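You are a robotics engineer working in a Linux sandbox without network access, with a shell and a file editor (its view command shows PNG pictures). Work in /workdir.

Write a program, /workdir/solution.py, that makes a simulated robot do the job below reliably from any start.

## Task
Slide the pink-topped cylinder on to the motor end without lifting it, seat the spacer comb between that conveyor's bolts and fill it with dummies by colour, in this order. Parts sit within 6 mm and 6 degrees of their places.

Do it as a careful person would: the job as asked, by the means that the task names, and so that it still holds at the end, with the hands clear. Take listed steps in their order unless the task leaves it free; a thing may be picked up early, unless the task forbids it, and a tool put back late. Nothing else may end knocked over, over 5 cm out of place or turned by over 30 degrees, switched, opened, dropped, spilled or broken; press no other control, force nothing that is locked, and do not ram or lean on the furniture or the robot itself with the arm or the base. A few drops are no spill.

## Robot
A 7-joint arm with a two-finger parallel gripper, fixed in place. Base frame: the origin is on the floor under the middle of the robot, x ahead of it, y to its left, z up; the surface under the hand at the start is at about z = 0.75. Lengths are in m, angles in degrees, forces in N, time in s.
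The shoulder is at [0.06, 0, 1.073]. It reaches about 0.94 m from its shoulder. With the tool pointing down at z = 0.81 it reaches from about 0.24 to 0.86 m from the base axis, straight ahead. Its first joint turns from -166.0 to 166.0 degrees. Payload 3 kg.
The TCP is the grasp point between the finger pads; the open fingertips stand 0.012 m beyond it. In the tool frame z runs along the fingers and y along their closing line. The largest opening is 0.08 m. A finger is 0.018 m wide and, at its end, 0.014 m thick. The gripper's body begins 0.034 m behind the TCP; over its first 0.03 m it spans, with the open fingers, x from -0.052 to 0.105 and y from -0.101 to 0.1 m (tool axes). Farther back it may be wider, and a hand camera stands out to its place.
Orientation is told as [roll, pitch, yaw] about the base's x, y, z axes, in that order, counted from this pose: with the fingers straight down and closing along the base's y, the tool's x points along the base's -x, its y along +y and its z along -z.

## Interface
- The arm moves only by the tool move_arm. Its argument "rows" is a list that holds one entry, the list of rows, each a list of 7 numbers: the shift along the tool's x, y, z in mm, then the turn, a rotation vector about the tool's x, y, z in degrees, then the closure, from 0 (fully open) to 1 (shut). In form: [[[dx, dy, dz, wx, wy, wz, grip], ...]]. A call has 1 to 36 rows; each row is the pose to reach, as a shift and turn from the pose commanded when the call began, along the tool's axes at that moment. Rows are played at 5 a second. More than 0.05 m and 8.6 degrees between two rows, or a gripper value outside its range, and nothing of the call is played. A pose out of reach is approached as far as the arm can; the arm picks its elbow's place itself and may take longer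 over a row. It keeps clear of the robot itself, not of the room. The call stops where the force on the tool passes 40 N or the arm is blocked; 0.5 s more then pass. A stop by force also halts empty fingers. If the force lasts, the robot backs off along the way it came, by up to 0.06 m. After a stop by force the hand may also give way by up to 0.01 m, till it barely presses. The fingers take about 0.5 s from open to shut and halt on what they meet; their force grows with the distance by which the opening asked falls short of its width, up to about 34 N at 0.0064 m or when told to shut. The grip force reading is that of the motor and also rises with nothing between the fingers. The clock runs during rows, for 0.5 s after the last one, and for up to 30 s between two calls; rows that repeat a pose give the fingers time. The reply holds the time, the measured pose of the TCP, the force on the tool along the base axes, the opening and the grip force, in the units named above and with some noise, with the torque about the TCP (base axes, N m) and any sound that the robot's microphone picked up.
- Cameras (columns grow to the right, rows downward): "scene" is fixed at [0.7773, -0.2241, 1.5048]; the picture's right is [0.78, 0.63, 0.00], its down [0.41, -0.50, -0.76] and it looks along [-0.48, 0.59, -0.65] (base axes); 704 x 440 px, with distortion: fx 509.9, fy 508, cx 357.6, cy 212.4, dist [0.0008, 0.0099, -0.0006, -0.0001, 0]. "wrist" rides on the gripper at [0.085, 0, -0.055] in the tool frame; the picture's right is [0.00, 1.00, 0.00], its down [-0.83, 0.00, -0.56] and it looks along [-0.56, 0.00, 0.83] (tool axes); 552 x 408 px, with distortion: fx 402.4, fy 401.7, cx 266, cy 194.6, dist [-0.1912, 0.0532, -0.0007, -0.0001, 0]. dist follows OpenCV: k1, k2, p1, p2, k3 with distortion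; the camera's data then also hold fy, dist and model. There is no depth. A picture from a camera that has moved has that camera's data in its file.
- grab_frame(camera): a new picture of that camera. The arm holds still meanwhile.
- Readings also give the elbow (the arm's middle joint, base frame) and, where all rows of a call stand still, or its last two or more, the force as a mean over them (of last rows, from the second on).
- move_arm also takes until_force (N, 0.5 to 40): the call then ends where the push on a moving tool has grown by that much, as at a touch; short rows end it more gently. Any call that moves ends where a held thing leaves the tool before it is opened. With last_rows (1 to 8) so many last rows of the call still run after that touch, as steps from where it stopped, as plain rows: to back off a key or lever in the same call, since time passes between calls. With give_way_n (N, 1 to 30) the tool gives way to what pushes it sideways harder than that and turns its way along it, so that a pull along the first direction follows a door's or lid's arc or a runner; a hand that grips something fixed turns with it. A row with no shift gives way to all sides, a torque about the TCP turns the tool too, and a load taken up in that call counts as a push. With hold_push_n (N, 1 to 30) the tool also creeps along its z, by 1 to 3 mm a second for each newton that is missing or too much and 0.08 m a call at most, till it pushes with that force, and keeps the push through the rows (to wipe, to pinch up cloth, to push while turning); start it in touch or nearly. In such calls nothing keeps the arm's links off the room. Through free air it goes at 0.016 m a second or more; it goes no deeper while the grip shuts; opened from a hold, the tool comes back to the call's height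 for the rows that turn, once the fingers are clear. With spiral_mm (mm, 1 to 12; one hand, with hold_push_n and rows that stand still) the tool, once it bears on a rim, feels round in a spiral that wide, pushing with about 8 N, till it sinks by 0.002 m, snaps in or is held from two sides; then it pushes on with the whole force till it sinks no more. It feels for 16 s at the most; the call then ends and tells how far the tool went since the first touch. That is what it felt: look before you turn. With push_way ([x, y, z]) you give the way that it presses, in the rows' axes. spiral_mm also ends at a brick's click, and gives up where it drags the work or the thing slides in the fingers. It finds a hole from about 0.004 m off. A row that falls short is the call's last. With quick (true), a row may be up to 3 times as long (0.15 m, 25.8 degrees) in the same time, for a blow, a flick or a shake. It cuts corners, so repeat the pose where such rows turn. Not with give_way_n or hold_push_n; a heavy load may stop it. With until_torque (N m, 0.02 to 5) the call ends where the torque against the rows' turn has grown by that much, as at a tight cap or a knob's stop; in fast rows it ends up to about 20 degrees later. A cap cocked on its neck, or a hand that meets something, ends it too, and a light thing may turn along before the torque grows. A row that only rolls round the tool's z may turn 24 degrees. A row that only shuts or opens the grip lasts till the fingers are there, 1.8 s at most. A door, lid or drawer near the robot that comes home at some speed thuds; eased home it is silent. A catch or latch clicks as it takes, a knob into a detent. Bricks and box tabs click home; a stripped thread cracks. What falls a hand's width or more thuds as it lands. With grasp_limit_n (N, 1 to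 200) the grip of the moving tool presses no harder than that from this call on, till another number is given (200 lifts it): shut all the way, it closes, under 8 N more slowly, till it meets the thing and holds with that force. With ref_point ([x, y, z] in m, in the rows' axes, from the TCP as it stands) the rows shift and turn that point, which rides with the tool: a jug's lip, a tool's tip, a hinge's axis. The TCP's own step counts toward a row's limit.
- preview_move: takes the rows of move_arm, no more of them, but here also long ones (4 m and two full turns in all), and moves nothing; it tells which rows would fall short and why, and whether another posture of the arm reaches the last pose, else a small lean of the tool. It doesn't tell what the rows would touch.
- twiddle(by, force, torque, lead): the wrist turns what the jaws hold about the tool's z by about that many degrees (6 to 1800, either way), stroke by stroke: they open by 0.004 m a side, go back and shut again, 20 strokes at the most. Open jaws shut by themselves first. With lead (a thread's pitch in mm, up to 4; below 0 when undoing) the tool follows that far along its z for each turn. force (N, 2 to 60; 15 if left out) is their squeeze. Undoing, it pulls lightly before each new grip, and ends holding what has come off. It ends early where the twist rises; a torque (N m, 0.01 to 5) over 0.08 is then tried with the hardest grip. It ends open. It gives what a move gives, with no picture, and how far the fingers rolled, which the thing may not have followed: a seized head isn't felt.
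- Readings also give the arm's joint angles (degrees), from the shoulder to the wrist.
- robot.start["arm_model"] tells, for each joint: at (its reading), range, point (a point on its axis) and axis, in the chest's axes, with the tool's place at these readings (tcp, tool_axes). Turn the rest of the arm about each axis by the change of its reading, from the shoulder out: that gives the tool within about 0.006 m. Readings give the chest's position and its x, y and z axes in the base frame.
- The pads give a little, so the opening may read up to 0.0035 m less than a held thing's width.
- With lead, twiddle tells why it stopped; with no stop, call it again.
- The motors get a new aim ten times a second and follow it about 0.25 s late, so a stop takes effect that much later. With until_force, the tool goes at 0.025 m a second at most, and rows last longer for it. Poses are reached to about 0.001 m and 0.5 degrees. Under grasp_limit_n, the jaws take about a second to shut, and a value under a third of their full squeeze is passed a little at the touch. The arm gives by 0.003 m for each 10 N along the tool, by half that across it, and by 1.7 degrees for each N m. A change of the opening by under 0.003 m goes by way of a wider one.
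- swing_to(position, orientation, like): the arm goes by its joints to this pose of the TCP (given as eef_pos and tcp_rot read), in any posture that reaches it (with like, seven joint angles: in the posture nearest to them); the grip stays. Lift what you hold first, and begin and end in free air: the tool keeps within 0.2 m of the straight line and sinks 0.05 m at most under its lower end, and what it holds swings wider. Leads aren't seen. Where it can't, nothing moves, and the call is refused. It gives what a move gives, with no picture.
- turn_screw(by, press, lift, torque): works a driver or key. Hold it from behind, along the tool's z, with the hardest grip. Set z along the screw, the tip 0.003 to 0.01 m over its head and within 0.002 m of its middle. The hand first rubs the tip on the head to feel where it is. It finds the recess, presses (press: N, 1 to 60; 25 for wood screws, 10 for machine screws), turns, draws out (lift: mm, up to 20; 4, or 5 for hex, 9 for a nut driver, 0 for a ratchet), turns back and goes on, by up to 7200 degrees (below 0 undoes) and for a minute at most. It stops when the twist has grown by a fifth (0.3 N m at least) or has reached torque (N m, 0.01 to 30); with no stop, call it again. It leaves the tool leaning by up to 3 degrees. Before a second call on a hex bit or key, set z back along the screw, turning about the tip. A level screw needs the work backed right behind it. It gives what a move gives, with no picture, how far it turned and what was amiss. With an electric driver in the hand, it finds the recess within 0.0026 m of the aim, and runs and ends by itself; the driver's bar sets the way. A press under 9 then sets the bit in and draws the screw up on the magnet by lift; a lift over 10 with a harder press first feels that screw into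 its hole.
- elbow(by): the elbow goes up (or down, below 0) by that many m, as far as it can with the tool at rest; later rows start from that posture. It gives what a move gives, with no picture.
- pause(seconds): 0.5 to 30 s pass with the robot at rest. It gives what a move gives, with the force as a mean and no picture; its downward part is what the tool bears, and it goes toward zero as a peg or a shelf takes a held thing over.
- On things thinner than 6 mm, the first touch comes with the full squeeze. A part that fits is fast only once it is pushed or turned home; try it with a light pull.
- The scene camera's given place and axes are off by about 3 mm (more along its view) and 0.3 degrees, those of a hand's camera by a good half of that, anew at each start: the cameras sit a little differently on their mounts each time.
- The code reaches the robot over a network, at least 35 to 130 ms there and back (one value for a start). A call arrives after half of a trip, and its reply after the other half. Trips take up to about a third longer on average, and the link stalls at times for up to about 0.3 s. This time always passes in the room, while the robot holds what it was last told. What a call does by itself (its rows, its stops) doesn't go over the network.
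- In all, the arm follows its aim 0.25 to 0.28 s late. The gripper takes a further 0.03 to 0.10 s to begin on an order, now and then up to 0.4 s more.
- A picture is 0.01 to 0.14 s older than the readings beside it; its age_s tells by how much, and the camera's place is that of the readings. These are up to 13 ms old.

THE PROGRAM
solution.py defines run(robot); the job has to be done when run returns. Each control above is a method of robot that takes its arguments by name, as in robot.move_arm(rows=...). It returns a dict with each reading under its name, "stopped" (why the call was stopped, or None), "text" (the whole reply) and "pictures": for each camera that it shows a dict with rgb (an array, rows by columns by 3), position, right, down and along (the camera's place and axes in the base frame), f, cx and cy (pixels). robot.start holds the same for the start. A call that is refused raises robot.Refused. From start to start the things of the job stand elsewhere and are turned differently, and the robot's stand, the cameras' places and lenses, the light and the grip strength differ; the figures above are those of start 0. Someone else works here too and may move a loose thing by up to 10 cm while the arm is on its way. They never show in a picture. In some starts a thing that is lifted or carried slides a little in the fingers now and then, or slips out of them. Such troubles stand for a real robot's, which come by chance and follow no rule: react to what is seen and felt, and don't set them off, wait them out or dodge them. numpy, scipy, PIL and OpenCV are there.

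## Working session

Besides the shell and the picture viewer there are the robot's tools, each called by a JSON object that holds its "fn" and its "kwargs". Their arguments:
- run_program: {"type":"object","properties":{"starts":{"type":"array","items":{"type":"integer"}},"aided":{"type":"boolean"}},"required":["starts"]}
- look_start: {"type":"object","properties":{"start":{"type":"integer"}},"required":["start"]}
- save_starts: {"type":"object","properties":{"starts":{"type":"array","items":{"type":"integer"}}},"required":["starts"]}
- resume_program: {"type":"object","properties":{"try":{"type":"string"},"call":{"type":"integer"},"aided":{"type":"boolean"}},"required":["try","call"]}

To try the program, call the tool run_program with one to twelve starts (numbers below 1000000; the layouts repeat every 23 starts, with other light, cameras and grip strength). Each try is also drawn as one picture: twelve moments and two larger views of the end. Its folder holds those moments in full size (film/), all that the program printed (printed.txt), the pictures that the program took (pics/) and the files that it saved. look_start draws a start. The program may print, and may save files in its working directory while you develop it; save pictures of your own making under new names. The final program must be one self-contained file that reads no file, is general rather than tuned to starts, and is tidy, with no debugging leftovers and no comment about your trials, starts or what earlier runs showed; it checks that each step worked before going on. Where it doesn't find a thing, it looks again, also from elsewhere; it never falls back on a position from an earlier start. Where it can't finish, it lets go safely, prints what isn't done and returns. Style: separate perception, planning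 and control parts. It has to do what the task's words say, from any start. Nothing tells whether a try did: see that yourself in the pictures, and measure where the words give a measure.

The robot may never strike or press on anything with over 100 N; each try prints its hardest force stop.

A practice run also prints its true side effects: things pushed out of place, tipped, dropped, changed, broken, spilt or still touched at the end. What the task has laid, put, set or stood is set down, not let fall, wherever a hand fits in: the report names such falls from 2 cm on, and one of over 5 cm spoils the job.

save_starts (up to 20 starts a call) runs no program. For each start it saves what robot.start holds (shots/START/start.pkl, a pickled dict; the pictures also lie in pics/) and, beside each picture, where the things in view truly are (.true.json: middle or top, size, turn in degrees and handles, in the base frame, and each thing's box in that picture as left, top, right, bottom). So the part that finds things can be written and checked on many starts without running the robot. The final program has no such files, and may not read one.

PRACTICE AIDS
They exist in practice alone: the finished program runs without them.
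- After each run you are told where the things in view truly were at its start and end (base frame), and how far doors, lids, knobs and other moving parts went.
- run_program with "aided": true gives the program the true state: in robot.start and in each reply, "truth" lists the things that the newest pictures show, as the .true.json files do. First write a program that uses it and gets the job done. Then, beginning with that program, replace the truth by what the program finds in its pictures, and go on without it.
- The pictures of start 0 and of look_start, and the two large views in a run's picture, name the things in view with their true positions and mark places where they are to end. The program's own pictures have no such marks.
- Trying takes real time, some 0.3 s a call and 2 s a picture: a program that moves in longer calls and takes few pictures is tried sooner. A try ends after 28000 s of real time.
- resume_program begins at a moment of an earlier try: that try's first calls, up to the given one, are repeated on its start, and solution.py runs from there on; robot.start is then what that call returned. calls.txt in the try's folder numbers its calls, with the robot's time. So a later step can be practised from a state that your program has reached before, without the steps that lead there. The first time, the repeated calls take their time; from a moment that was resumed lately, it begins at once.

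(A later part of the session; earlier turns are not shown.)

```bash
cd /workdir/dev && ls && wc -l p*.py && cat p0_head.py p1_perc.py
```

```text
005_start7_h.npy
ba.py
base.py
cal008.pkl
cam.py
holds.py
mk.sh
mkfill.py
mont.py
p0_head.py
p1_perc.py
p2_plan.py
p3_ctrl.py
p4_job.py
rep.py
sol.py
summ.py
t1.py
t10.py
t11.py
t12.py
t2.py
t3.py
t4.py
t5.py
t6.py
t7.py
t8.py
t9.py
util.py
v1_015.py
v2
x_dev.py
x_probe.py
x_state.py
x_survey.py
  163 p0_head.py
  413 p1_perc.py
  191 p2_plan.py
   95 p3_ctrl.py
  346 p4_job.py
 1208 total
"""Slide the pink-topped cylinder to the motor end, seat the spacer comb, fill it by colour.

Parts are found by their colours and measured by fitting their outlines to the hand
camera's pictures. Poses are 4 x 4 matrices in the base frame; lengths are in metres and
angles in degrees unless a name says otherwise.
"""
from collections import namedtuple
from contextlib import suppress
from copy import copy
from itertools import product

import cv2
import numpy as np
from scipy.spatial.transform import Rotation

MM = 0.001

# ======================================================================================
# The parts and the robot
# ======================================================================================

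TABLE_Z = 0.75                  # nominal; the conveyor's measured height refines it

# Conveyor frame: midway between the inner bolts, level with the rails' tops, x toward the
# motor end, y away from the red plate.
RAIL_HEIGHT, BOARD_DEPTH, BELT_DEPTH = 95 * MM, 85 * MM, 16 * MM
MOTOR_END = np.array([206.7, 2.0]) * MM         # in front of the motor end's sensor
LANE_Y = 1 * MM                                 # midway between the purple guides
FRONT_Y, FREE_Y = -140 * MM, -250 * MM          # just before the board; the table's middle

# Comb frame: middle of the top face, x along the row of holes.
COMB_HEIGHT, COMB_SEATED = 20 * MM, 6.4 * MM    # seated: its top face above the rails
FIN_HEIGHT, FIN_WIDTH, FIN_THICKNESS = 23 * MM, 38 * MM, 8 * MM
RING_INNER, RING_OUTER = 22.75 * MM, 29.8 * MM
HOLES = ((-105 * MM, "red"), (-37 * MM, "purple"), (37 * MM, "purple"), (105 * MM, "red"))
COLOURS = ("red", "purple")

# Dummy and cylinder frames: middle of the body, z along its axis. A lying dummy has y down.
RADIUS, HALF_HEIGHT, CHAMFER = 19.55 * MM, 35 * MM, 1.5 * MM
CYLINDER_RADIUS, WHITE_TOP, CAP_TOP = 20.1 * MM, 3 * MM, 39 * MM

# What is in the hand's way once the comb is seated: lowest and highest corners of boxes in
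# the conveyor frame.
FIXTURES = np.array([[(-310, -400, -999), (999, 999, -95)],     # table
                     [(-330, -100, -999), (290, 999, -85)],     # board
                     [(-255, -41, -999), (255, 41, 6.4)],       # conveyor and comb
                     [(-330, 41, -999), (999, 999, 0)],         # wiring and rear conveyor
                     [(-180, -52, -999), (-130, 52, 0)],        # bolts
                     [(130, -52, -999), (180, 52, 0)],
                     [(-4, -19, -999), (4, 19, 30)],            # the comb's fin
                     [(182, -22, -999), (232, 70, 60)],         # cylinder and sensor
                     [(405, -135, -999), (999, 999, -25)]]) * MM    # control box

TOOL_DOWN = np.diag([-1.0, 1.0, -1.0, 1.0])
SHOULDER = np.array([0.06, 0.0, 1.073])
WRIST_LENGTH = 0.207                            # from the TCP back to the wrist
NEAR_REACH, EASY_REACH = 0.34, 0.78             # from the shoulder to the wrist
FULL_OPENING = 80 * MM


# ======================================================================================
# Geometry
# ======================================================================================

def pose_at(position, yaw=0.0, pitch=0.0, roll=0.0):
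    pose = np.eye(4)
    pose[:3, :3] = Rotation.from_euler("xyz", [roll, pitch, yaw], degrees=True).as_matrix()
    pose[:3, 3] = position
    return pose


def turned(yaw=0.0, pitch=0.0, roll=0.0):
    return pose_at([0, 0, 0], yaw, pitch, roll)


def tool_at(position, yaw, pitch=0.0, roll=0.0):
    return pose_at(position, yaw, pitch, roll) @ TOOL_DOWN


def nudge(step):
    """The pose made of a shift (step[:3]) and a rotation vector in radians (step[3:])."""
    pose = pose_at(step[:3])
    pose[:3, :3] = Rotation.from_rotvec(step[3:]).as_matrix()
    return pose


def step_between(start, end):
    """The step in start's axes for which start @ nudge(step) is end."""
    change = np.linalg.inv(start) @ end
    return np.r_[change[:3, 3], Rotation.from_matrix(change[:3, :3]).as_rotvec()]


def raised(pose, height):
    return pose_at([0, 0, height]) @ pose


def at_height(pose, z):
    return raised(pose, z - pose[2, 3])


def to_base(pose, points):
    return np.asarray(points, float) @ pose[:3, :3].T + pose[:3, 3]


def to_local(pose, points):
    return (np.asarray(points, float) - pose[:3, 3]) @ pose[:3, :3]


def unit(vectors):
    return vectors / (np.linalg.norm(vectors, axis=-1, keepdims=True) + 1e-12)


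def bearing(vector):
    return np.degrees(np.arctan2(vector[1], vector[0]))


def wrapped(angle, middle=0.0, period=360.0):
    return (angle - middle + period / 2) % period - period / 2 + middle


def tilt(pose):
    return np.degrees(np.arccos(min(1.0, abs(pose[2, 2]))))


def gap(pose, other):
    """Level distance between two poses."""
    return np.linalg.norm(pose[:2, 3] - other[:2, 3])


def spokes(count):
    angles = np.arange(count) * 2 * np.pi / count
    return np.c_[np.cos(angles), np.sin(angles), np.zeros(count)]


def lattice(xs, ys, zs):
    return np.stack(np.meshgrid(xs, ys, zs, indexing="ij"), -1).reshape(-1, 3).astype(float)


def dummy_corners(pose, margin=2 * MM):
    """Points just outside both rims of a dummy."""
    return to_base(pose, np.vstack([spokes(12) * (RADIUS + margin) + [0, 0, end]
                                    for end in (-HALF_HEIGHT - margin, HALF_HEIGHT + margin)]))


def finger_corners(tool, opening):
    """For each finger, points just outside it."""
    finger = np.vstack([lattice([-half, half], [-1, thickness], [z]) for half, thickness, z
                        in ((10, 16, 13), (11, 22, -12), (12, 30, -34))]) * MM
    return [to_base(tool, (finger + [0, opening / 2, 0]) * [1, side, 1]) for side in (-1, 1)]


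def off_fixtures(conveyor, points):
    """The least distance from the points to the fixtures; negative if one is inside."""
    local = to_local(conveyor, points)[:, None]
    return np.maximum(FIXTURES[:, 0] - local, local - FIXTURES[:, 1]).max(-1).min()


def off_dummies(poses, points):
    """The least distance from the points to these dummies; negative if one is inside."""
    return min((np.maximum(np.hypot(x, y) - RADIUS, np.abs(z) - HALF_HEIGHT).min()
                for x, y, z in (to_local(pose, points).T for pose in poses)), default=np.inf)


# ======================================================================================
# Perception: pictures
# ======================================================================================

# Two sets of weights on red, green and blue: the lesser sum makes the colour stand out.
CONTRAST = {"red": (1, -1, 0) * 2, "purple": (2.4, -2.4, 0, 0, -1.2, 1.2),
            "green": (0, 1, -1) * 2, "white": (0.2, 0.2, 0.2) * 2}


def ramp(values, low, high):
    return np.clip((values - low) / (high - low), 0.0, 1.0)


def colour_maps(rgb):
    """For each colour name, how well each pixel matches it, from 0 to 1."""
    red, green, blue = np.moveaxis(rgb, -1, 0)
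    peak = rgb.max(-1)
    warm, cool = (red - green) / (peak + 10), (blue - green) / (peak + 10)
    light = peak / np.percentile(peak, 85)
    grey = 1 - ramp(np.hypot(warm, cool), 0.2, 0.3)
    return {"red": ramp(warm - np.abs(cool), 0.12, 0.3),
            "pink": ramp(warm - np.abs(cool), 0.06, 0.15) * (1 - ramp(warm, 0.5, 0.6)),
            "purple": ramp(cool, 0.15, 0.3) * ramp(warm, -0.03, 0.04) * (cool > warm),
            "green": ramp(-cool, 0.1, 0.2) * (warm < 0.02),
            "white": ramp(light, 0.45, 0.6) * grey,
            "black": 1 - ramp(light, 0.3, 0.5)}


class View:
    """A picture with its camera. `mount` corrects the camera's reported pose."""

    def __init__(self, picture, mount=np.eye(4)):
        self.rgb = cv2.GaussianBlur(np.asarray(picture["rgb"], np.float32), (0, 0), 0.7)
        self.colours = colour_maps(self.rgb)
        self.matrix = np.array([[picture["f"], 0, picture["cx"]],
                                [0, picture.get("fy", picture["f"]), picture["cy"]], [0, 0, 1]])
        self.distortion = np.array(picture.get("dist", np.zeros(5)), float)
        axes = np.array([picture["right"], picture["down"], picture["along"]], float).T
        self.reported = pose_at(picture["position"])
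        self.reported[:3, :3] = Rotation.from_matrix(axes).as_matrix()
        self.mount = mount
        self.clear = np.zeros(self.rgb.shape[:2], np.float32)
        self.clear[3:-3, 3:-3] = 1

    @property
    def camera(self):
        return self.reported @ self.mount

    def project(self, points):
        local = to_local(self.camera, points)
        depth = np.maximum(local[..., 2], 1e-3)
        x, y = local[..., 0] / depth, local[..., 1] / depth
        k1, k2, p1, p2, k3 = self.distortion
        r2 = np.minimum(x * x + y * y, 1.5)
        scale = 1 + r2 * (k1 + r2 * (k2 + r2 * k3))
        bent = np.stack([x * scale + 2 * p1 * x * y + p2 * (r2 + 2 * x * x),
                         y * scale + p1 * (r2 + 2 * y * y) + 2 * p2 * x * y], -1)
        return np.clip(bent * np.diag(self.matrix)[:2] + self.matrix[:2, 2], -9999, 9999)

    def on_level(self, pixel, z):
        """Where a pixel's ray meets the level z."""
        flat = cv2.undistortPoints(np.array([[pixel]], float), self.matrix, self.distortion)
        ray, eye = self.camera[:3, :3] @ np.r_[flat.ravel(), 1], self.camera[:3, 3]
        return eye + ray * (z - eye[2]) / min(ray[2], -1e-3)

    @staticmethod
    def sample(image, pixels):
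        where = np.ascontiguousarray(pixels, np.float32).reshape(len(pixels), -1, 2)
        values = cv2.remap(image, where, None, cv2.INTER_LINEAR)
        return values.reshape(pixels.shape[:-1] + image.shape[2:])

    def match(self, colour, points):
        """How well the picture shows the colour at each point; 0 where it is not in view."""
        return self.sample(self.colours[colour] * self.clear, self.project(points))

    def shows(self, points):
        return self.sample(self.clear, self.project(points)) > 0.99

    def without(self, bodies):
        """The same view, less what these convex bodies cover. Each is given by its corners."""
        view = copy(self)
        view.clear = self.clear.copy()
        for corners in bodies:
            hull = cv2.convexHull(np.round(self.project(corners)).astype(np.int32))
            cv2.fillConvexPoly(view.clear, hull, 0)
        return view


# ======================================================================================
# Perception: outlines
#
# An outline function takes the camera's place in the part's frame. It returns one row
# for each point of an edge: the point, the edge's direction, the direction into the
# coloured side, and that colour's contrast weights.
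# ======================================================================================

def edge_rows(points, along, inward, colour):
    return np.hstack([np.broadcast_to(column, (len(points), np.shape(column)[-1]))
                      for column in (points, along, inward, CONTRAST[colour])])


def line_edge(start, end, inward, colour):
    start, end = np.array(start, float), np.array(end, float)
    points = np.linspace(start, end, max(2, int(np.linalg.norm(end - start) / (2 * MM))))
    return edge_rows(points, unit(end - start), inward, colour)


def arc_edge(middle, radius, outward, inward, colour):
    return edge_rows(middle + outward * radius, np.cross([0, 0, 1], outward), inward, colour)


# Edges of the conveyor's end plates, in mm: colour, y of both faces, (x, z) of both ends,
# and the (x, z) direction into the colour.
PLATE_TOPS = (
    ("green", (-35.3, -30.2), (141, 0.7), (242, 0.7), (0, -1)),
    ("green", (30.2, 35.3), (141, 0.7), (242, 0.7), (0, -1)),
    ("red", (-35.3, -30.2), (-138, 0.7), (-238, 0.7), (0, -1)),
    ("green", (30.2, 35.3), (-138, 0.7), (-238, 0.7), (0, -1)))
PLATE_FRONTS = (
    ("green", (-36.3, -36.3), (182.5, -27), (182.5, -3), (1, 0)),
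    ("green", (-36.3, -36.3), (168.7, -78), (168.7, -62), (1, 0)),
    ("green", (-36.3, -36.3), (130, -29), (180, -29), (0, -1)),
    ("green", (-35.3, -30.2), (127, -58), (127, -36), (1, 0)),
    ("green", (-35.3, -30.2), (252.7, -75), (252.7, -35), (-1, 0)),
    ("red", (-36.3, -36.3), (-183.6, -27), (-183.6, -3), (-1, 0)),
    ("red", (-36.3, -36.3), (-166.4, -78), (-166.4, -62), (-1, 0)),
    ("red", (-36.3, -36.3), (-127, -29), (-181, -29), (0, -1)),
    ("red", (-35.3, -30.2), (-124.8, -58), (-124.8, -36), (-1, 0)),
    ("red", (-35.3, -30.2), (-249.1, -75), (-249.1, -58), (1, 0)))


def conveyor_outline(eye):
    eye = eye / MM
    rows = []
    for colour, faces, start, end, inward in PLATE_TOPS + (PLATE_FRONTS if eye[1] < -90 else ()):
        near, far = sorted(faces, key=lambda y: abs(y - eye[1]))
        y = near if np.dot(eye[::2] - start, inward) > 0 else far
        rows.append(line_edge(np.insert(np.array(start, float), 1, y) * MM,
                              np.insert(np.array(end, float), 1, y) * MM,
                              [inward[0], np.sign(np.mean(faces) - y), inward[1]], colour))
    return np.vstack(rows)


def comb_outline(eye):
    out = spokes(60)
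    rows = np.vstack([arc_edge([x, 0, 0], radius, out, out * side, colour) for x, colour in HOLES
                      for radius, side in ((RING_INNER, 1), (RING_OUTER, -1))])
    sight = rows[:, None, :3] + unit(eye - rows[:, :3])[:, None] * np.arange(0, 60, 4)[:, None] * MM
    fin = np.array([FIN_THICKNESS / 2, FIN_WIDTH / 2, FIN_HEIGHT]) + 0.7 * MM
    return rows[~(np.abs(sight) < fin).all(-1).any(-1)]


def flank_edges(eye, radius, low, high, colour):
    """The two straight edges that a cylinder about z shows."""
    spread = np.degrees(np.arccos(min(1.0, radius / max(np.hypot(*eye[:2]), 1e-6))))
    sides = [turned(bearing(eye) + turn)[:3, 0] for turn in (-spread, spread)]
    return [line_edge(out * radius + [0, 0, low], out * radius + [0, 0, high], -out, colour)
            for out in sides if spread > 0]


def dummy_outline(colour, sunk=0.0):
    """The outline function of a dummy whose lower end is hidden to the depth `sunk`."""
    def outline(eye):
        wall = HALF_HEIGHT - CHAMFER
        rows = flank_edges(eye, RADIUS, sunk - wall, wall, colour)
        wall_seen = spokes(64) @ eye > RADIUS
        for end in (1,) if sunk else (-1, 1):
            out = spokes(64)[wall_seen != (end * eye[2] > HALF_HEIGHT)]
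            chamfer_seen = out @ eye - RADIUS + end * eye[2] - wall > 0
            cut = CHAMFER * (chamfer_seen == (out @ eye > RADIUS))[:, None]
            rows.append(arc_edge((wall + cut) * [0, 0, end], RADIUS - cut, out,
                                 -out - [0, 0, end], colour))
        return np.vstack(rows)
    return outline


def cylinder_outline(eye):
    """The white lower half of the pink-topped cylinder."""
    out = spokes(64)[spokes(64) @ eye > CYLINDER_RADIUS]
    return np.vstack(flank_edges(eye, CYLINDER_RADIUS, 8 * MM - HALF_HEIGHT, 0, "white")
                     + [arc_edge([0, 0, WHITE_TOP], CYLINDER_RADIUS, out, [0, 0, -1], "white")])


# ======================================================================================
# Perception: fitting outlines to pictures
# ======================================================================================

# leeway: how far the pose may be off along (mm) and about (degrees) its own three axes.
Guess = namedtuple("Guess", "outline pose leeway views")
# seen: the number of outline points in view; support: the share of them that lie on an edge.
Fit = namedtuple("Fit", "pose seen support")

LEEWAY_UNITS = np.r_[[MM] * 3, [np.radians(1)] * 3]
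STANDING = (20, 20, 0.02, 0.01, 0.01, 0.01)
LYING = (20, 0.5, 20, 1, 15, 0.01)
FIXED = (1e-4,) * 6
MOUNT_LEEWAY = (2, 2, 2, 0.3, 0.3, 0.3)


def edge_offsets(view, outline, pose, reach):
    """Look for an edge within `reach` pixels across each outline point that is in view.

    Returns the points in the base frame, each edge's offset in pixels (NaN if there is
    none), and the pixels by which each point moves toward its edge per metre of shift.
    """
    rows = outline(to_local(pose, view.camera[:3, 3]))
    if len(rows):
        rows = rows[view.shows(to_base(pose, rows[:, :3]))]
    if not len(rows):
        return np.zeros((0, 3)), np.zeros(0), np.zeros((0, 3))
    points = to_base(pose, rows[:, :3])
    pixels = view.project(points)
    slopes = (view.project(points[:, None] + np.eye(3) * 1e-4) - pixels[:, None]) / 1e-4
    along, inward = (np.einsum("nk,nkp->np", rows[:, k:k + 3] @ pose[:3, :3].T, slopes)
                     for k in (3, 6))
    along = unit(along)
    normal = along[:, ::-1] * [1, -1]
    normal *= np.where((normal * inward).sum(1) < 0, -1, 1)[:, None]

    steps = np.arange(-reach - 1.5, reach + 1.6, 0.5)
    probes = pixels[:, None] + steps[:, None] * normal[:, None]
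    rgb = sum(view.sample(view.rgb, probes + side * along[:, None]) for side in (-1, 0, 1)) / 3
    level = np.einsum("nsc,nkc->nsk", rgb, rows[:, 9:].reshape(-1, 2, 3)).min(-1)
    clear = view.sample(view.clear, probes) > 0.5
    rise = (level[:, 4:] - level[:, :-4]) * (clear[:, 4:] & clear[:, :-4])
    steps = steps[3:-3]
    before, middle, after = rise[:, :-2], rise[:, 1:-1], rise[:, 2:]
    peaks = middle * ((middle >= before) & (middle > after) & (middle > 5))
    best = np.arange(len(rows)), np.argmax(peaks * np.exp(-0.5 * (steps / reach) ** 2), 1)
    bend = np.maximum(2 * middle[best] - before[best] - after[best], 1e-6)
    offsets = steps[best[1]] + 0.25 * (after[best] - before[best]) / bend
    offsets[peaks[best] <= 0] = np.nan
    return points, offsets, np.einsum("nkp,np->nk", slopes, normal)


def pose_slopes(pose, points, slopes):
    """Turn slopes per shift of the points into slopes per step of a pose that carries them."""
    local = slopes @ pose[:3, :3]
    return np.c_[local, np.cross(to_local(pose, points), local)]


def fit_together(guesses, reach, mount_leeway=FIXED):
    """Fit several parts at once; with mount_leeway, also the mount that their views share."""
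    views = {view for guess in guesses for view in guess.views}
    starts = [guess.pose for guess in guesses] + [guesses[0].views[0].mount]
    leeways = [guess.leeway for guess in guesses] + [mount_leeway]
    stiffness = (np.array(leeways) * LEEWAY_UNITS).ravel() ** -2.0
    poses = list(starts)
    for span in np.maximum(2, np.round(reach * np.array([1, 1, 0.6, 0.3, 0, 0]))):
        slopes, offsets = [], []
        for k, guess in enumerate(guesses):
            for view in guess.views:
                points, offset, slope = edge_offsets(view, guess.outline, poses[k], span)
                block = np.zeros((len(points), len(stiffness)))
                block[:, 6 * k:6 * k + 6] = pose_slopes(poses[k], points, slope)
                block[:, -6:] = -pose_slopes(view.camera, points, slope)
                slopes.append(block[np.isfinite(offset)])
                offsets.append(offset[np.isfinite(offset)])
        slopes, offsets = np.vstack(slopes), np.concatenate(offsets)
        drift = np.concatenate([step_between(*pair) for pair in zip(starts, poses)])
        step = np.zeros(len(stiffness))
        for scale in span * np.array([1, 0.5, 0.3, 0.2, 0.2]):
            weighted = slopes.T / (1 + ((offsets - slopes @ step) / scale) ** 2) ** 2
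            step = np.linalg.solve(weighted @ slopes + np.diag(stiffness),
                                   weighted @ offsets - stiffness * drift)
        poses = [pose @ nudge(part) for pose, part in zip(poses, step.reshape(-1, 6))]
        if mount_leeway != FIXED:
            for view in views:
                view.mount = poses[-1]
    return [judge(guess.outline, pose, guess.views) for guess, pose in zip(guesses, poses)]


def judge(outline, pose, views):
    hits = np.concatenate([np.abs(offsets) < 0.8 + 0.3 * MM * np.linalg.norm(slopes, axis=1)
                           for view in views
                           for _, offsets, slopes in [edge_offsets(view, outline, pose, 3)]])
    return Fit(pose, len(hits), hits.sum() / max(len(hits), 1))


def fit(outline, pose, leeway, views, reach=8):
    return fit_together([Guess(outline, pose, leeway, views)], reach)[0]


def best_pose(fits, seen, support):
    """The pose of the best fit that is in view and supported well enough, or None."""
    good = [f for f in fits if f.seen >= seen and f.support >= support]
    return max(good, key=lambda f: f.seen * f.support ** 2).pose if good else None


# ======================================================================================
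# Perception: finding the parts
# ======================================================================================

Dummy = namedtuple("Dummy", "colour pose")


def patches(view, colour, z):
    """Middles of the largest patches of a colour, taken to lie at the level z."""
    mask = (view.colours[colour] * view.clear > 0.5).astype(np.uint8)
    _, _, stats, middles = cv2.connectedComponentsWithStats(cv2.erode(mask, np.ones((3, 3))))
    areas = stats[1:, cv2.CC_STAT_AREA]
    return [view.on_level(middles[k + 1], z) for k in np.argsort(-areas)[:10] if areas[k] > 60]


def find_conveyors(views):
    """Poses of conveyors that show a green motor plate and a red idler plate, best first."""
    greens, reds = ([p for view in views for p in patches(view, colour, TABLE_Z + 0.065)]
                    for colour in ("green", "red"))
    fits = []
    for green in greens:
        for red in reds:
            if abs(np.linalg.norm(green - red) - 0.4) < 0.035:
                pose = pose_at((green + red) / 2, bearing(green - red)) @ pose_at([0, 0.035, 0.03])
                fits.append(fit(conveyor_outline, pose, (30, 30, 5, 0.01, 0.01, 10), views, 14))
    fits.sort(key=lambda f: -f.support)
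    return [f.pose for f in fits if f.seen >= 200 and f.support >= 0.5]


def level_grid(middle, span, z, pitch):
    ticks = np.arange(-span, span, pitch)
    return lattice(middle[0] + ticks, middle[1] + ticks, [z]).reshape(len(ticks), len(ticks), 3)


def find_rings(view, colour, z):
    pitch = 3 * MM
    grid = level_grid([0.3, 0.0], 0.85, z, pitch)
    radii = np.hypot(*np.mgrid[-12:13, -12:13]) * pitch
    ring = (radii > RING_INNER) & (radii < RING_OUTER)
    hole = radii < RING_INNER - 5 * MM
    score = cv2.filter2D(view.match(colour, grid), -1, ring / ring.sum() - hole / hole.sum())
    tops = (score > 0.25) & (score >= cv2.dilate(score, np.ones((13, 13))))
    return grid[tops][np.argsort(-score[tops])[:5]]


def find_comb(view, z):
    """Pose of the empty comb with its top face near the level z, or None."""
    reds, purples = find_rings(view, "red", z), find_rings(view, "purple", z)
    pitch = HOLES[1][0] - HOLES[0][0]
    guesses = [pose_at(purple + (other - purple) * share, bearing(other - purple))
               for k, purple in enumerate(purples)
               for others, share in ((reds, -0.5), (purples[:k], 0.5)) for other in others
               if abs(np.linalg.norm(other - purple) - pitch) < 8 * MM]
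    return best_pose([fit(comb_outline, pose, (20, 20, 3, 1, 1, 10), [view], 12)
                      for pose in guesses], 200, 0.55)


def dummy_guesses(view, colour, floor, lying):
    """Poses in which a dummy that stands, or lies, on the level `floor` would fit the view."""
    grid = level_grid(view.camera[:2, 3], 0.7, floor + (RADIUS if lying else HALF_HEIGHT), 4 * MM)
    middles = grid[cv2.erode(view.match(colour, grid), np.ones((5, 5))) > 0.4][:20000]
    if not len(middles):
        return []
    body = np.vstack([dummy_corners(np.eye(4), -2 * MM), dummy_corners(np.eye(4), -10 * MM)[::3]])

    def filling(points):
        shown = view.shows(points).sum(-1)
        return view.match(colour, points).sum(-1) / np.maximum(shown, 0.75 * len(body))

    turns = [turned(yaw, roll=-90) for yaw in range(0, 180, 15)] if lying else [np.eye(4)]
    scores = np.array([filling(middles[:, None] + to_base(turn, body)) for turn in turns])
    found = []
    for _ in range(14):
        turn, k = np.unravel_index(scores.argmax(), scores.shape)
        if scores[turn, k] < 0.7:
            break
        result = fit(dummy_outline(colour), pose_at(middles[k]) @ turns[turn],
                     LYING if lying else STANDING, [view])
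        good = result.seen >= 60 and min(result.support, filling(to_base(result.pose, body))) >= 0.6
        if good:
            found.append(result.pose)
        reach = 30 * MM if good and result.support > 0.9 else 12 * MM
        scores[:, np.linalg.norm(middles - middles[k], axis=1) < reach] = 0
    return found


def find_dummies(views, conveyor):
    """The dummies that stand or lie on the table, the board or the seated comb."""
    floors = conveyor[2, 3] + np.array([-RAIL_HEIGHT, -BOARD_DEPTH, COMB_SEATED])
    guesses = [Dummy(colour, fit(dummy_outline(colour), pose, LYING if lying else STANDING,
                                 views, 5).pose)
               for view, colour, floor, lying in product(views, COLOURS, floors, (False, True))
               for pose in dummy_guesses(view, colour, floor, lying)
               if abs(off_fixtures(conveyor, spokes(4) * 5 * MM + [*pose[:2, 3], floor])) < 2 * MM]
    found = []
    while True:
        # Each dummy found explains its part of the pictures, and so rules out rival guesses.
        fits = [judge(dummy_outline(colour), pose, views) for colour, pose in guesses]
        best = best_pose(fits, 70, 0.65)
        if best is None:
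            return found
        found += [guess for guess in guesses if guess.pose is best]
        guesses = [guess for guess in guesses if gap(guess.pose, best) > 1.8 * RADIUS]
        views = [view.without([dummy_corners(best)]) for view in views]


def find_cylinder(view, conveyor):
    """Pose of the pink-topped cylinder on the conveyor's belt, or None."""
    middles = to_base(conveyor, lattice(np.arange(-250, 250, 2) * MM, np.arange(-8, 9, 2) * MM,
                                        [HALF_HEIGHT - BELT_DEPTH]))
    toward = unit((view.camera[:3, 3] - middles) * [1, 1, 0])
    wall = np.stack([toward @ turned(turn)[:3, :3] for turn in range(-60, 61, 20)], 1)
    marks = (("pink", spokes(8) * 6 * MM + [0, 0, CAP_TOP]),
             ("black", spokes(12) * 17 * MM + [0, 0, CAP_TOP - 1 * MM]),
             ("black", wall * RADIUS + [0, 0, 8 * MM]),
             ("white", wall * RADIUS - [0, 0, 5 * MM]))
    scores = np.prod([view.match(colour, middles[:, None] + points).mean(1)
                      for colour, points in marks], 0)
    if scores.max() < 0.15:
        return None
    pose = pose_at(middles[scores.argmax()], bearing(conveyor[:2, 0]))
    return best_pose([fit(cylinder_outline, pose, (5, 5, 0.1, 0.01, 0.01, 0.01), [view])], 25, 0.5)
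```

```bash
cd /workdir/dev && cat p2_plan.py p3_ctrl.py
```

```text
# ======================================================================================
# Planning: the arm
# ======================================================================================

ROW_TIME = 0.2
TRAVEL_Z = TABLE_Z + 0.225      # of the TCP: even a held dummy passes over all other parts
WRIST_MIDDLE = 45               # the middle of the tool's yaws, from the arm's own bearing


def tool_angles(tool):
    """Yaw, pitch and roll, the yaw being counted so that it lies within the wrist's range."""
    roll, pitch, yaw = Rotation.from_matrix((tool @ TOOL_DOWN)[:3, :3]).as_euler("xyz", True)
    return wrapped(yaw, bearing(tool[:2, 3]) + WRIST_MIDDLE), pitch, roll


def eased_path(start, end, speed):
    """Tool poses, one for each row, that keep the wrist off the end of its range."""
    first, last = (np.r_[tool[:3, 3], tool_angles(tool)] for tool in (start, end))
    change = last - first
    count = int(np.ceil(1.5 * max(np.linalg.norm(change[:3]) / (speed * ROW_TIME),
                                  np.abs(change[3:]).sum() / 8, 0.1)))
    shares = np.arange(1, count + 1) / count
    rows = first + (shares ** 2 * (3 - 2 * shares))[:, None] * change
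    return [tool_at(row[:3], *row[3:]) for row in rows]


def stretch(tool):
    """Distance from the shoulder to the wrist at this tool pose."""
    return np.linalg.norm(to_base(tool, [0, 0, -WRIST_LENGTH]) - SHOULDER)


def swivel(tool, elbow):
    """The angle by which the elbow has swung aside from its highest place."""
    axis = unit(to_base(tool, [0, 0, -WRIST_LENGTH]) - SHOULDER)
    side = unit(np.cross([0, 0, 1], axis))
    return abs(bearing(np.array([np.cross(axis, side), side]) @ (elbow - SHOULDER)))


def viewpoint(camera, point, yaw, distance, pitch=0.0):
    """A tool pose within reach from which the hand camera looks at the point."""
    tool = tool_at([0, 0, 0], yaw, pitch)
    tool[:3, 3] = point - to_base(tool @ camera, [0, 0, distance])
    tool[2, 3] = max(tool[2, 3], TRAVEL_Z)
    while stretch(tool) < NEAR_REACH or np.linalg.norm(tool[:2, 3]) < NEAR_REACH:
        tool[:2, 3] *= 1.01
    while stretch(tool) > EASY_REACH:
        tool[:2, 3] *= 0.99
    return tool


# ======================================================================================
# Planning: grips
# ======================================================================================

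# The fingers close along a part's x. width: between the pads; squeeze: their force in N;
# grip: the TCP's height in the part's frame; leeway: where it rests; play: its leeway in
# the fingers; entry: how deep its place is.
Part = namedtuple("Part", "name outline width squeeze grip leeway play entry")
# others: the poses of the dummies round the part.
Grip = namedtuple("Grip", "part pose tool others")

CYLINDER = Part("cylinder", cylinder_outline, 2 * RADIUS, 200, 14 * MM,
                STANDING, (1, 3, 1, 3, 1, 0.01), 0)
COMB = Part("comb", comb_outline, FIN_THICKNESS, 200, 15 * MM,
            (20, 20, 0.02, 0.01, 0.01, 2), (1, 5, 5, 8, 2, 2), 15 * MM)
DUMMIES = {colour: Part(f"{colour} dummy", dummy_outline(colour), 2 * RADIUS, 10, 16 * MM,
                        STANDING, (1, 5, 8, 8, 1, 0.01), BELT_DEPTH + COMB_SEATED)
           for colour in COLOURS}

SPARE_OPENING = 30 * MM
INSERT_TURN = 60                # of the closing line from the belt: fingers beside the row
# In the tool frame: the underside of the hand, and the camera's view of a gripped dummy.
UNDERSIDE = np.vstack([lattice([-22, 0, 22], np.linspace(-101, 101, 11), [-34]),
                       lattice(np.linspace(-52, 105, 8), [-22, 0, 22], [-44])]) * MM
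SIGHT = np.vstack([lattice([40], [-16, 16], [10]), lattice([60], [-10, 10], [-5])]) * MM


def plain_grip(part, pose, destination):
    """The grip from above, leaning about the closing line if the reach asks it."""
    def hold(pitch):
        return tool_at([0, 0, part.grip], 90, pitch)

    def longest_stretch(pitch):
        return max(EASY_REACH, *(stretch(at_height(place @ hold(pitch), TRAVEL_Z))
                                 for place in (pose, destination)))

    pitch = min(sorted(range(-20, 21, 2), key=abs), key=longest_stretch)
    return Grip(part, pose, pose @ hold(pitch), [])


def dummy_grips(dummy, others):
    """The ways to grip a dummy: from all sides if it stands, else across it or by its ends."""
    part, middle = DUMMIES[dummy.colour], dummy.pose[:3, 3]
    if tilt(dummy.pose) < 45:
        return [Grip(part, pose_at(middle, yaw),
                     tool_at(middle + [0, 0, part.grip], yaw + 90, pitch), others)
                for yaw, pitch in product(range(0, 360, 10), (-10, 0, 10))]
    across = part._replace(leeway=LYING)
    by_ends = across._replace(width=2 * HALF_HEIGHT)
    ways = [*product([across], (0, 180), (-15, 0, 15)),
            *product([by_ends], (90, 270), range(-30, 46, 15))]
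    axis = bearing(dummy.pose[:2, 2])
    return [Grip(way, dummy.pose, tool_at(middle + [0, 0, 1 * MM], axis + turn, pitch), others)
            for way, turn, pitch in ways]


def clearance(grip, conveyor):
    """How far the open hand keeps from the fixtures and the other dummies."""
    opening = min(grip.part.width + SPARE_OPENING, FULL_OPENING)
    points = np.vstack([to_base(grip.tool, UNDERSIDE), *finger_corners(grip.tool, opening)])
    return min(off_fixtures(conveyor, points), off_dummies(grip.others, points))


def merit(grip, conveyor):
    """Higher for room round the hand, a free view, an easy posture and little to turn."""
    room = min(clearance(grip, conveyor), 15 * MM)
    sight = min(off_dummies(grip.others, to_base(grip.tool, SIGHT)), 5 * MM)
    strain = max(0.0, stretch(at_height(grip.tool, TRAVEL_Z)) - EASY_REACH,
                 NEAR_REACH - stretch(grip.tool))
    yaw = tool_angles(grip.tool)[0]
    twist = max(0.0, abs(yaw - bearing(grip.tool[:2, 3]) - WRIST_MIDDLE) - 125)
    detour = abs(yaw - bearing(conveyor[:2, 0]) - INSERT_TURN - 90)
    return (room + sight / 2 - strain / 2) / MM - twist - 0.15 * tilt(grip.tool) - 0.02 * detour


def best_grip(dummies, colours, placed, conveyor):
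    """The colour and the grip of the dummy to take next, or None.

    Standing dummies go first, as standing one up takes room; and near ones go before far
    ones, so that none is carried over another.
    """
    def rank(choice):
        grip = choice[1]
        return tilt(grip.pose) < 45, merit(grip, conveyor) - 50 * gap(grip.pose, conveyor)

    choices = [(dummy.colour, grip) for dummy in dummies if dummy.colour in colours
               for grip in dummy_grips(dummy, placed + [d.pose for d in dummies if d is not dummy])
               if clearance(grip, conveyor) > 0]
    return max(choices, key=rank, default=None)


# ======================================================================================
# Planning: the parts' ways
# ======================================================================================

HEADROOM = 18 * MM              # of a carried part over the rim of its place
RETRY_SHIFTS = np.array([(0, 0), (0, 0), (0.5, 0.6), (-0.5, -0.6), (-1, 1.2), (1, -1.2)]) * MM


def slide_places(conveyor, cylinder):
    """Poses of the cylinder on its way: into the middle of the lane, then along it."""
    x, _, z = to_local(conveyor, cylinder[:3, 3])
    first = x + np.clip(MOTOR_END[0] - x, -25 * MM, 25 * MM)
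    legs = int(np.ceil(abs(MOTOR_END[0] - first) / 0.14))
    stops = [[along, LANE_Y, z] for along in np.linspace(first, MOTOR_END[0], legs, False)]
    return [conveyor @ pose_at(stop) for stop in stops + [[*MOTOR_END, z]]]


def dummy_place(comb, x):
    """The pose of a dummy that stands on the belt in the seated comb's hole at x."""
    return comb @ pose_at([x, 0, HALF_HEIGHT - BELT_DEPTH - COMB_SEATED], INSERT_TURN)


def dummy_route(conveyor, start, end):
    """Poses of a dummy from above start to above end; it enters and leaves the row squarely."""
    def in_front(pose):
        depth = to_local(conveyor, pose[:3, 3])[1] - FRONT_Y
        return [pose_at(-depth * conveyor[:3, 1]) @ pose] if depth > 60 * MM else []

    z = conveyor[2, 3] + COMB_SEATED + HEADROOM + HALF_HEIGHT
    return [at_height(pose, z) for pose in (start, *in_front(start), *in_front(end), end)]


def standing_up(grip, conveyor):
    """Where to lay a lying dummy, the slanting grip to take there, and where it then stands."""
    part = grip.part._replace(width=2 * RADIUS)
    slanting = tool_at([0, 0, part.grip], 90, -45)
    hold = np.linalg.inv(grip.pose) @ grip.tool

    def stages(x, flip):
        upright = conveyor @ pose_at([x, FREE_Y, HALF_HEIGHT - RAIL_HEIGHT], 90)
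        lying = raised(upright, RADIUS - HALF_HEIGHT) @ turned(roll=-90)
        laid = lying @ turned(pitch=flip) @ turned(90 - bearing(hold[:2, 2]))
        return [grip._replace(pose=laid, tool=laid @ hold),
                *(Grip(part, pose, pose @ slanting, grip.others) for pose in (lying, upright))]

    plans = [stages(x, flip) for x, flip in product((0.05, -0.05, 0.15, -0.15, 0.25), (0, 180))]
    laid, again, upright = max(plans, key=lambda plan: round(sum(merit(g, conveyor) for g in plan)))
    return laid.pose, again, upright.pose


# ======================================================================================
# Control: the arm
# ======================================================================================

class Trouble(Exception):
    """A step did not go as planned."""


class Arm:
    """Moves to poses in the base frame. `aim` follows the pose that was commanded last."""

    def __init__(self, robot):
        self.robot = robot
        self.readings = robot.start
        self.closure = float(np.clip(1 - self.opening / FULL_OPENING, 0, 1))
        self.aim = self.pose
        self.mount = np.eye(4)
        self.camera = np.linalg.inv(self.pose) @ self.look().reported

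    @property
    def pose(self):
        roll, pitch, yaw = self.readings["tcp_rot"]
        return tool_at(self.readings["eef_pos"], yaw, pitch, roll)

    @property
    def opening(self):
        return self.readings["grip_width"]

    def look(self):
        view = View(self.robot.grab_frame(camera="wrist")["pictures"]["wrist"], self.mount)
        return view.without(finger_corners(self.pose, self.opening))

    def scene(self):
        return View(self.robot.grab_frame(camera="scene")["pictures"]["scene"])

    def play(self, poses, **options):
        """Run through the poses in one call. Returns why it stopped early, or None."""
        steps = [step_between(self.aim, pose) / LEEWAY_UNITS for pose in poses]
        rows = [[*map(float, step), self.closure] for step in steps]
        self.readings = self.robot.move_arm(rows=[rows], **options)
        # Small errors are mostly the arm's scatter; large ones mean that the aim fell short.
        error = step_between(poses[-1], self.pose)
        large = np.abs(error / LEEWAY_UNITS) > [2, 2, 2, 1, 1, 1]
        self.aim = poses[-1] @ nudge(error * np.where(large, 1.0, 0.25))
        return self.readings["stopped"]

    def move(self, target, speed, **options):
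        """Go straight to the target, easing in and out. Returns why it stopped, or None."""
        poses = eased_path(self.aim, target, speed) + [target]
        for first in range(0, len(poses), 36):
            stopped = self.play(poses[first:first + 36], **options)
            if stopped:
                return stopped
        return None

    def go(self, target, speed=0.2, **options):
        """A move that nothing should stop."""
        stopped = self.move(target, speed, **options)
        if stopped:
            raise Trouble(stopped)

    def rise(self):
        if self.aim[2, 3] < TRAVEL_Z - 5 * MM:
            self.go(at_height(self.aim, TRAVEL_Z), 0.12)

    def lift_elbow(self):
        """Turns of the tool swing the elbow aside, and in the end a joint into its stop."""
        gain = np.inf
        while gain > 2 * MM and swivel(self.pose, self.readings["elbow"]) > 15:
            height = self.readings["elbow"][2]
            self.readings = self.robot.elbow(by=0.2)
            gain = self.readings["elbow"][2] - height

    def travel(self, target):
        """Go up, across above all parts, and down to the target."""
        self.rise()
        self.go(at_height(target, max(TRAVEL_Z, target[2, 3])))
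        self.lift_elbow()
        if target[2, 3] < TRAVEL_Z:
            self.go(target)

    def settle(self, target, tolerance):
        """Move through free air, then work the level error down toward the tolerance."""
        for _ in range(6):
            self.go(target, 0.06)
            if gap(self.pose, target) < tolerance:
                return
        if gap(self.pose, target) > 3 * MM:
            raise Trouble("the arm does not reach the pose")

    def open_to(self, opening, **options):
        self.closure = float(np.clip(1 - opening / FULL_OPENING, 0, 1))
        self.play([self.aim] * 3, **options)
```

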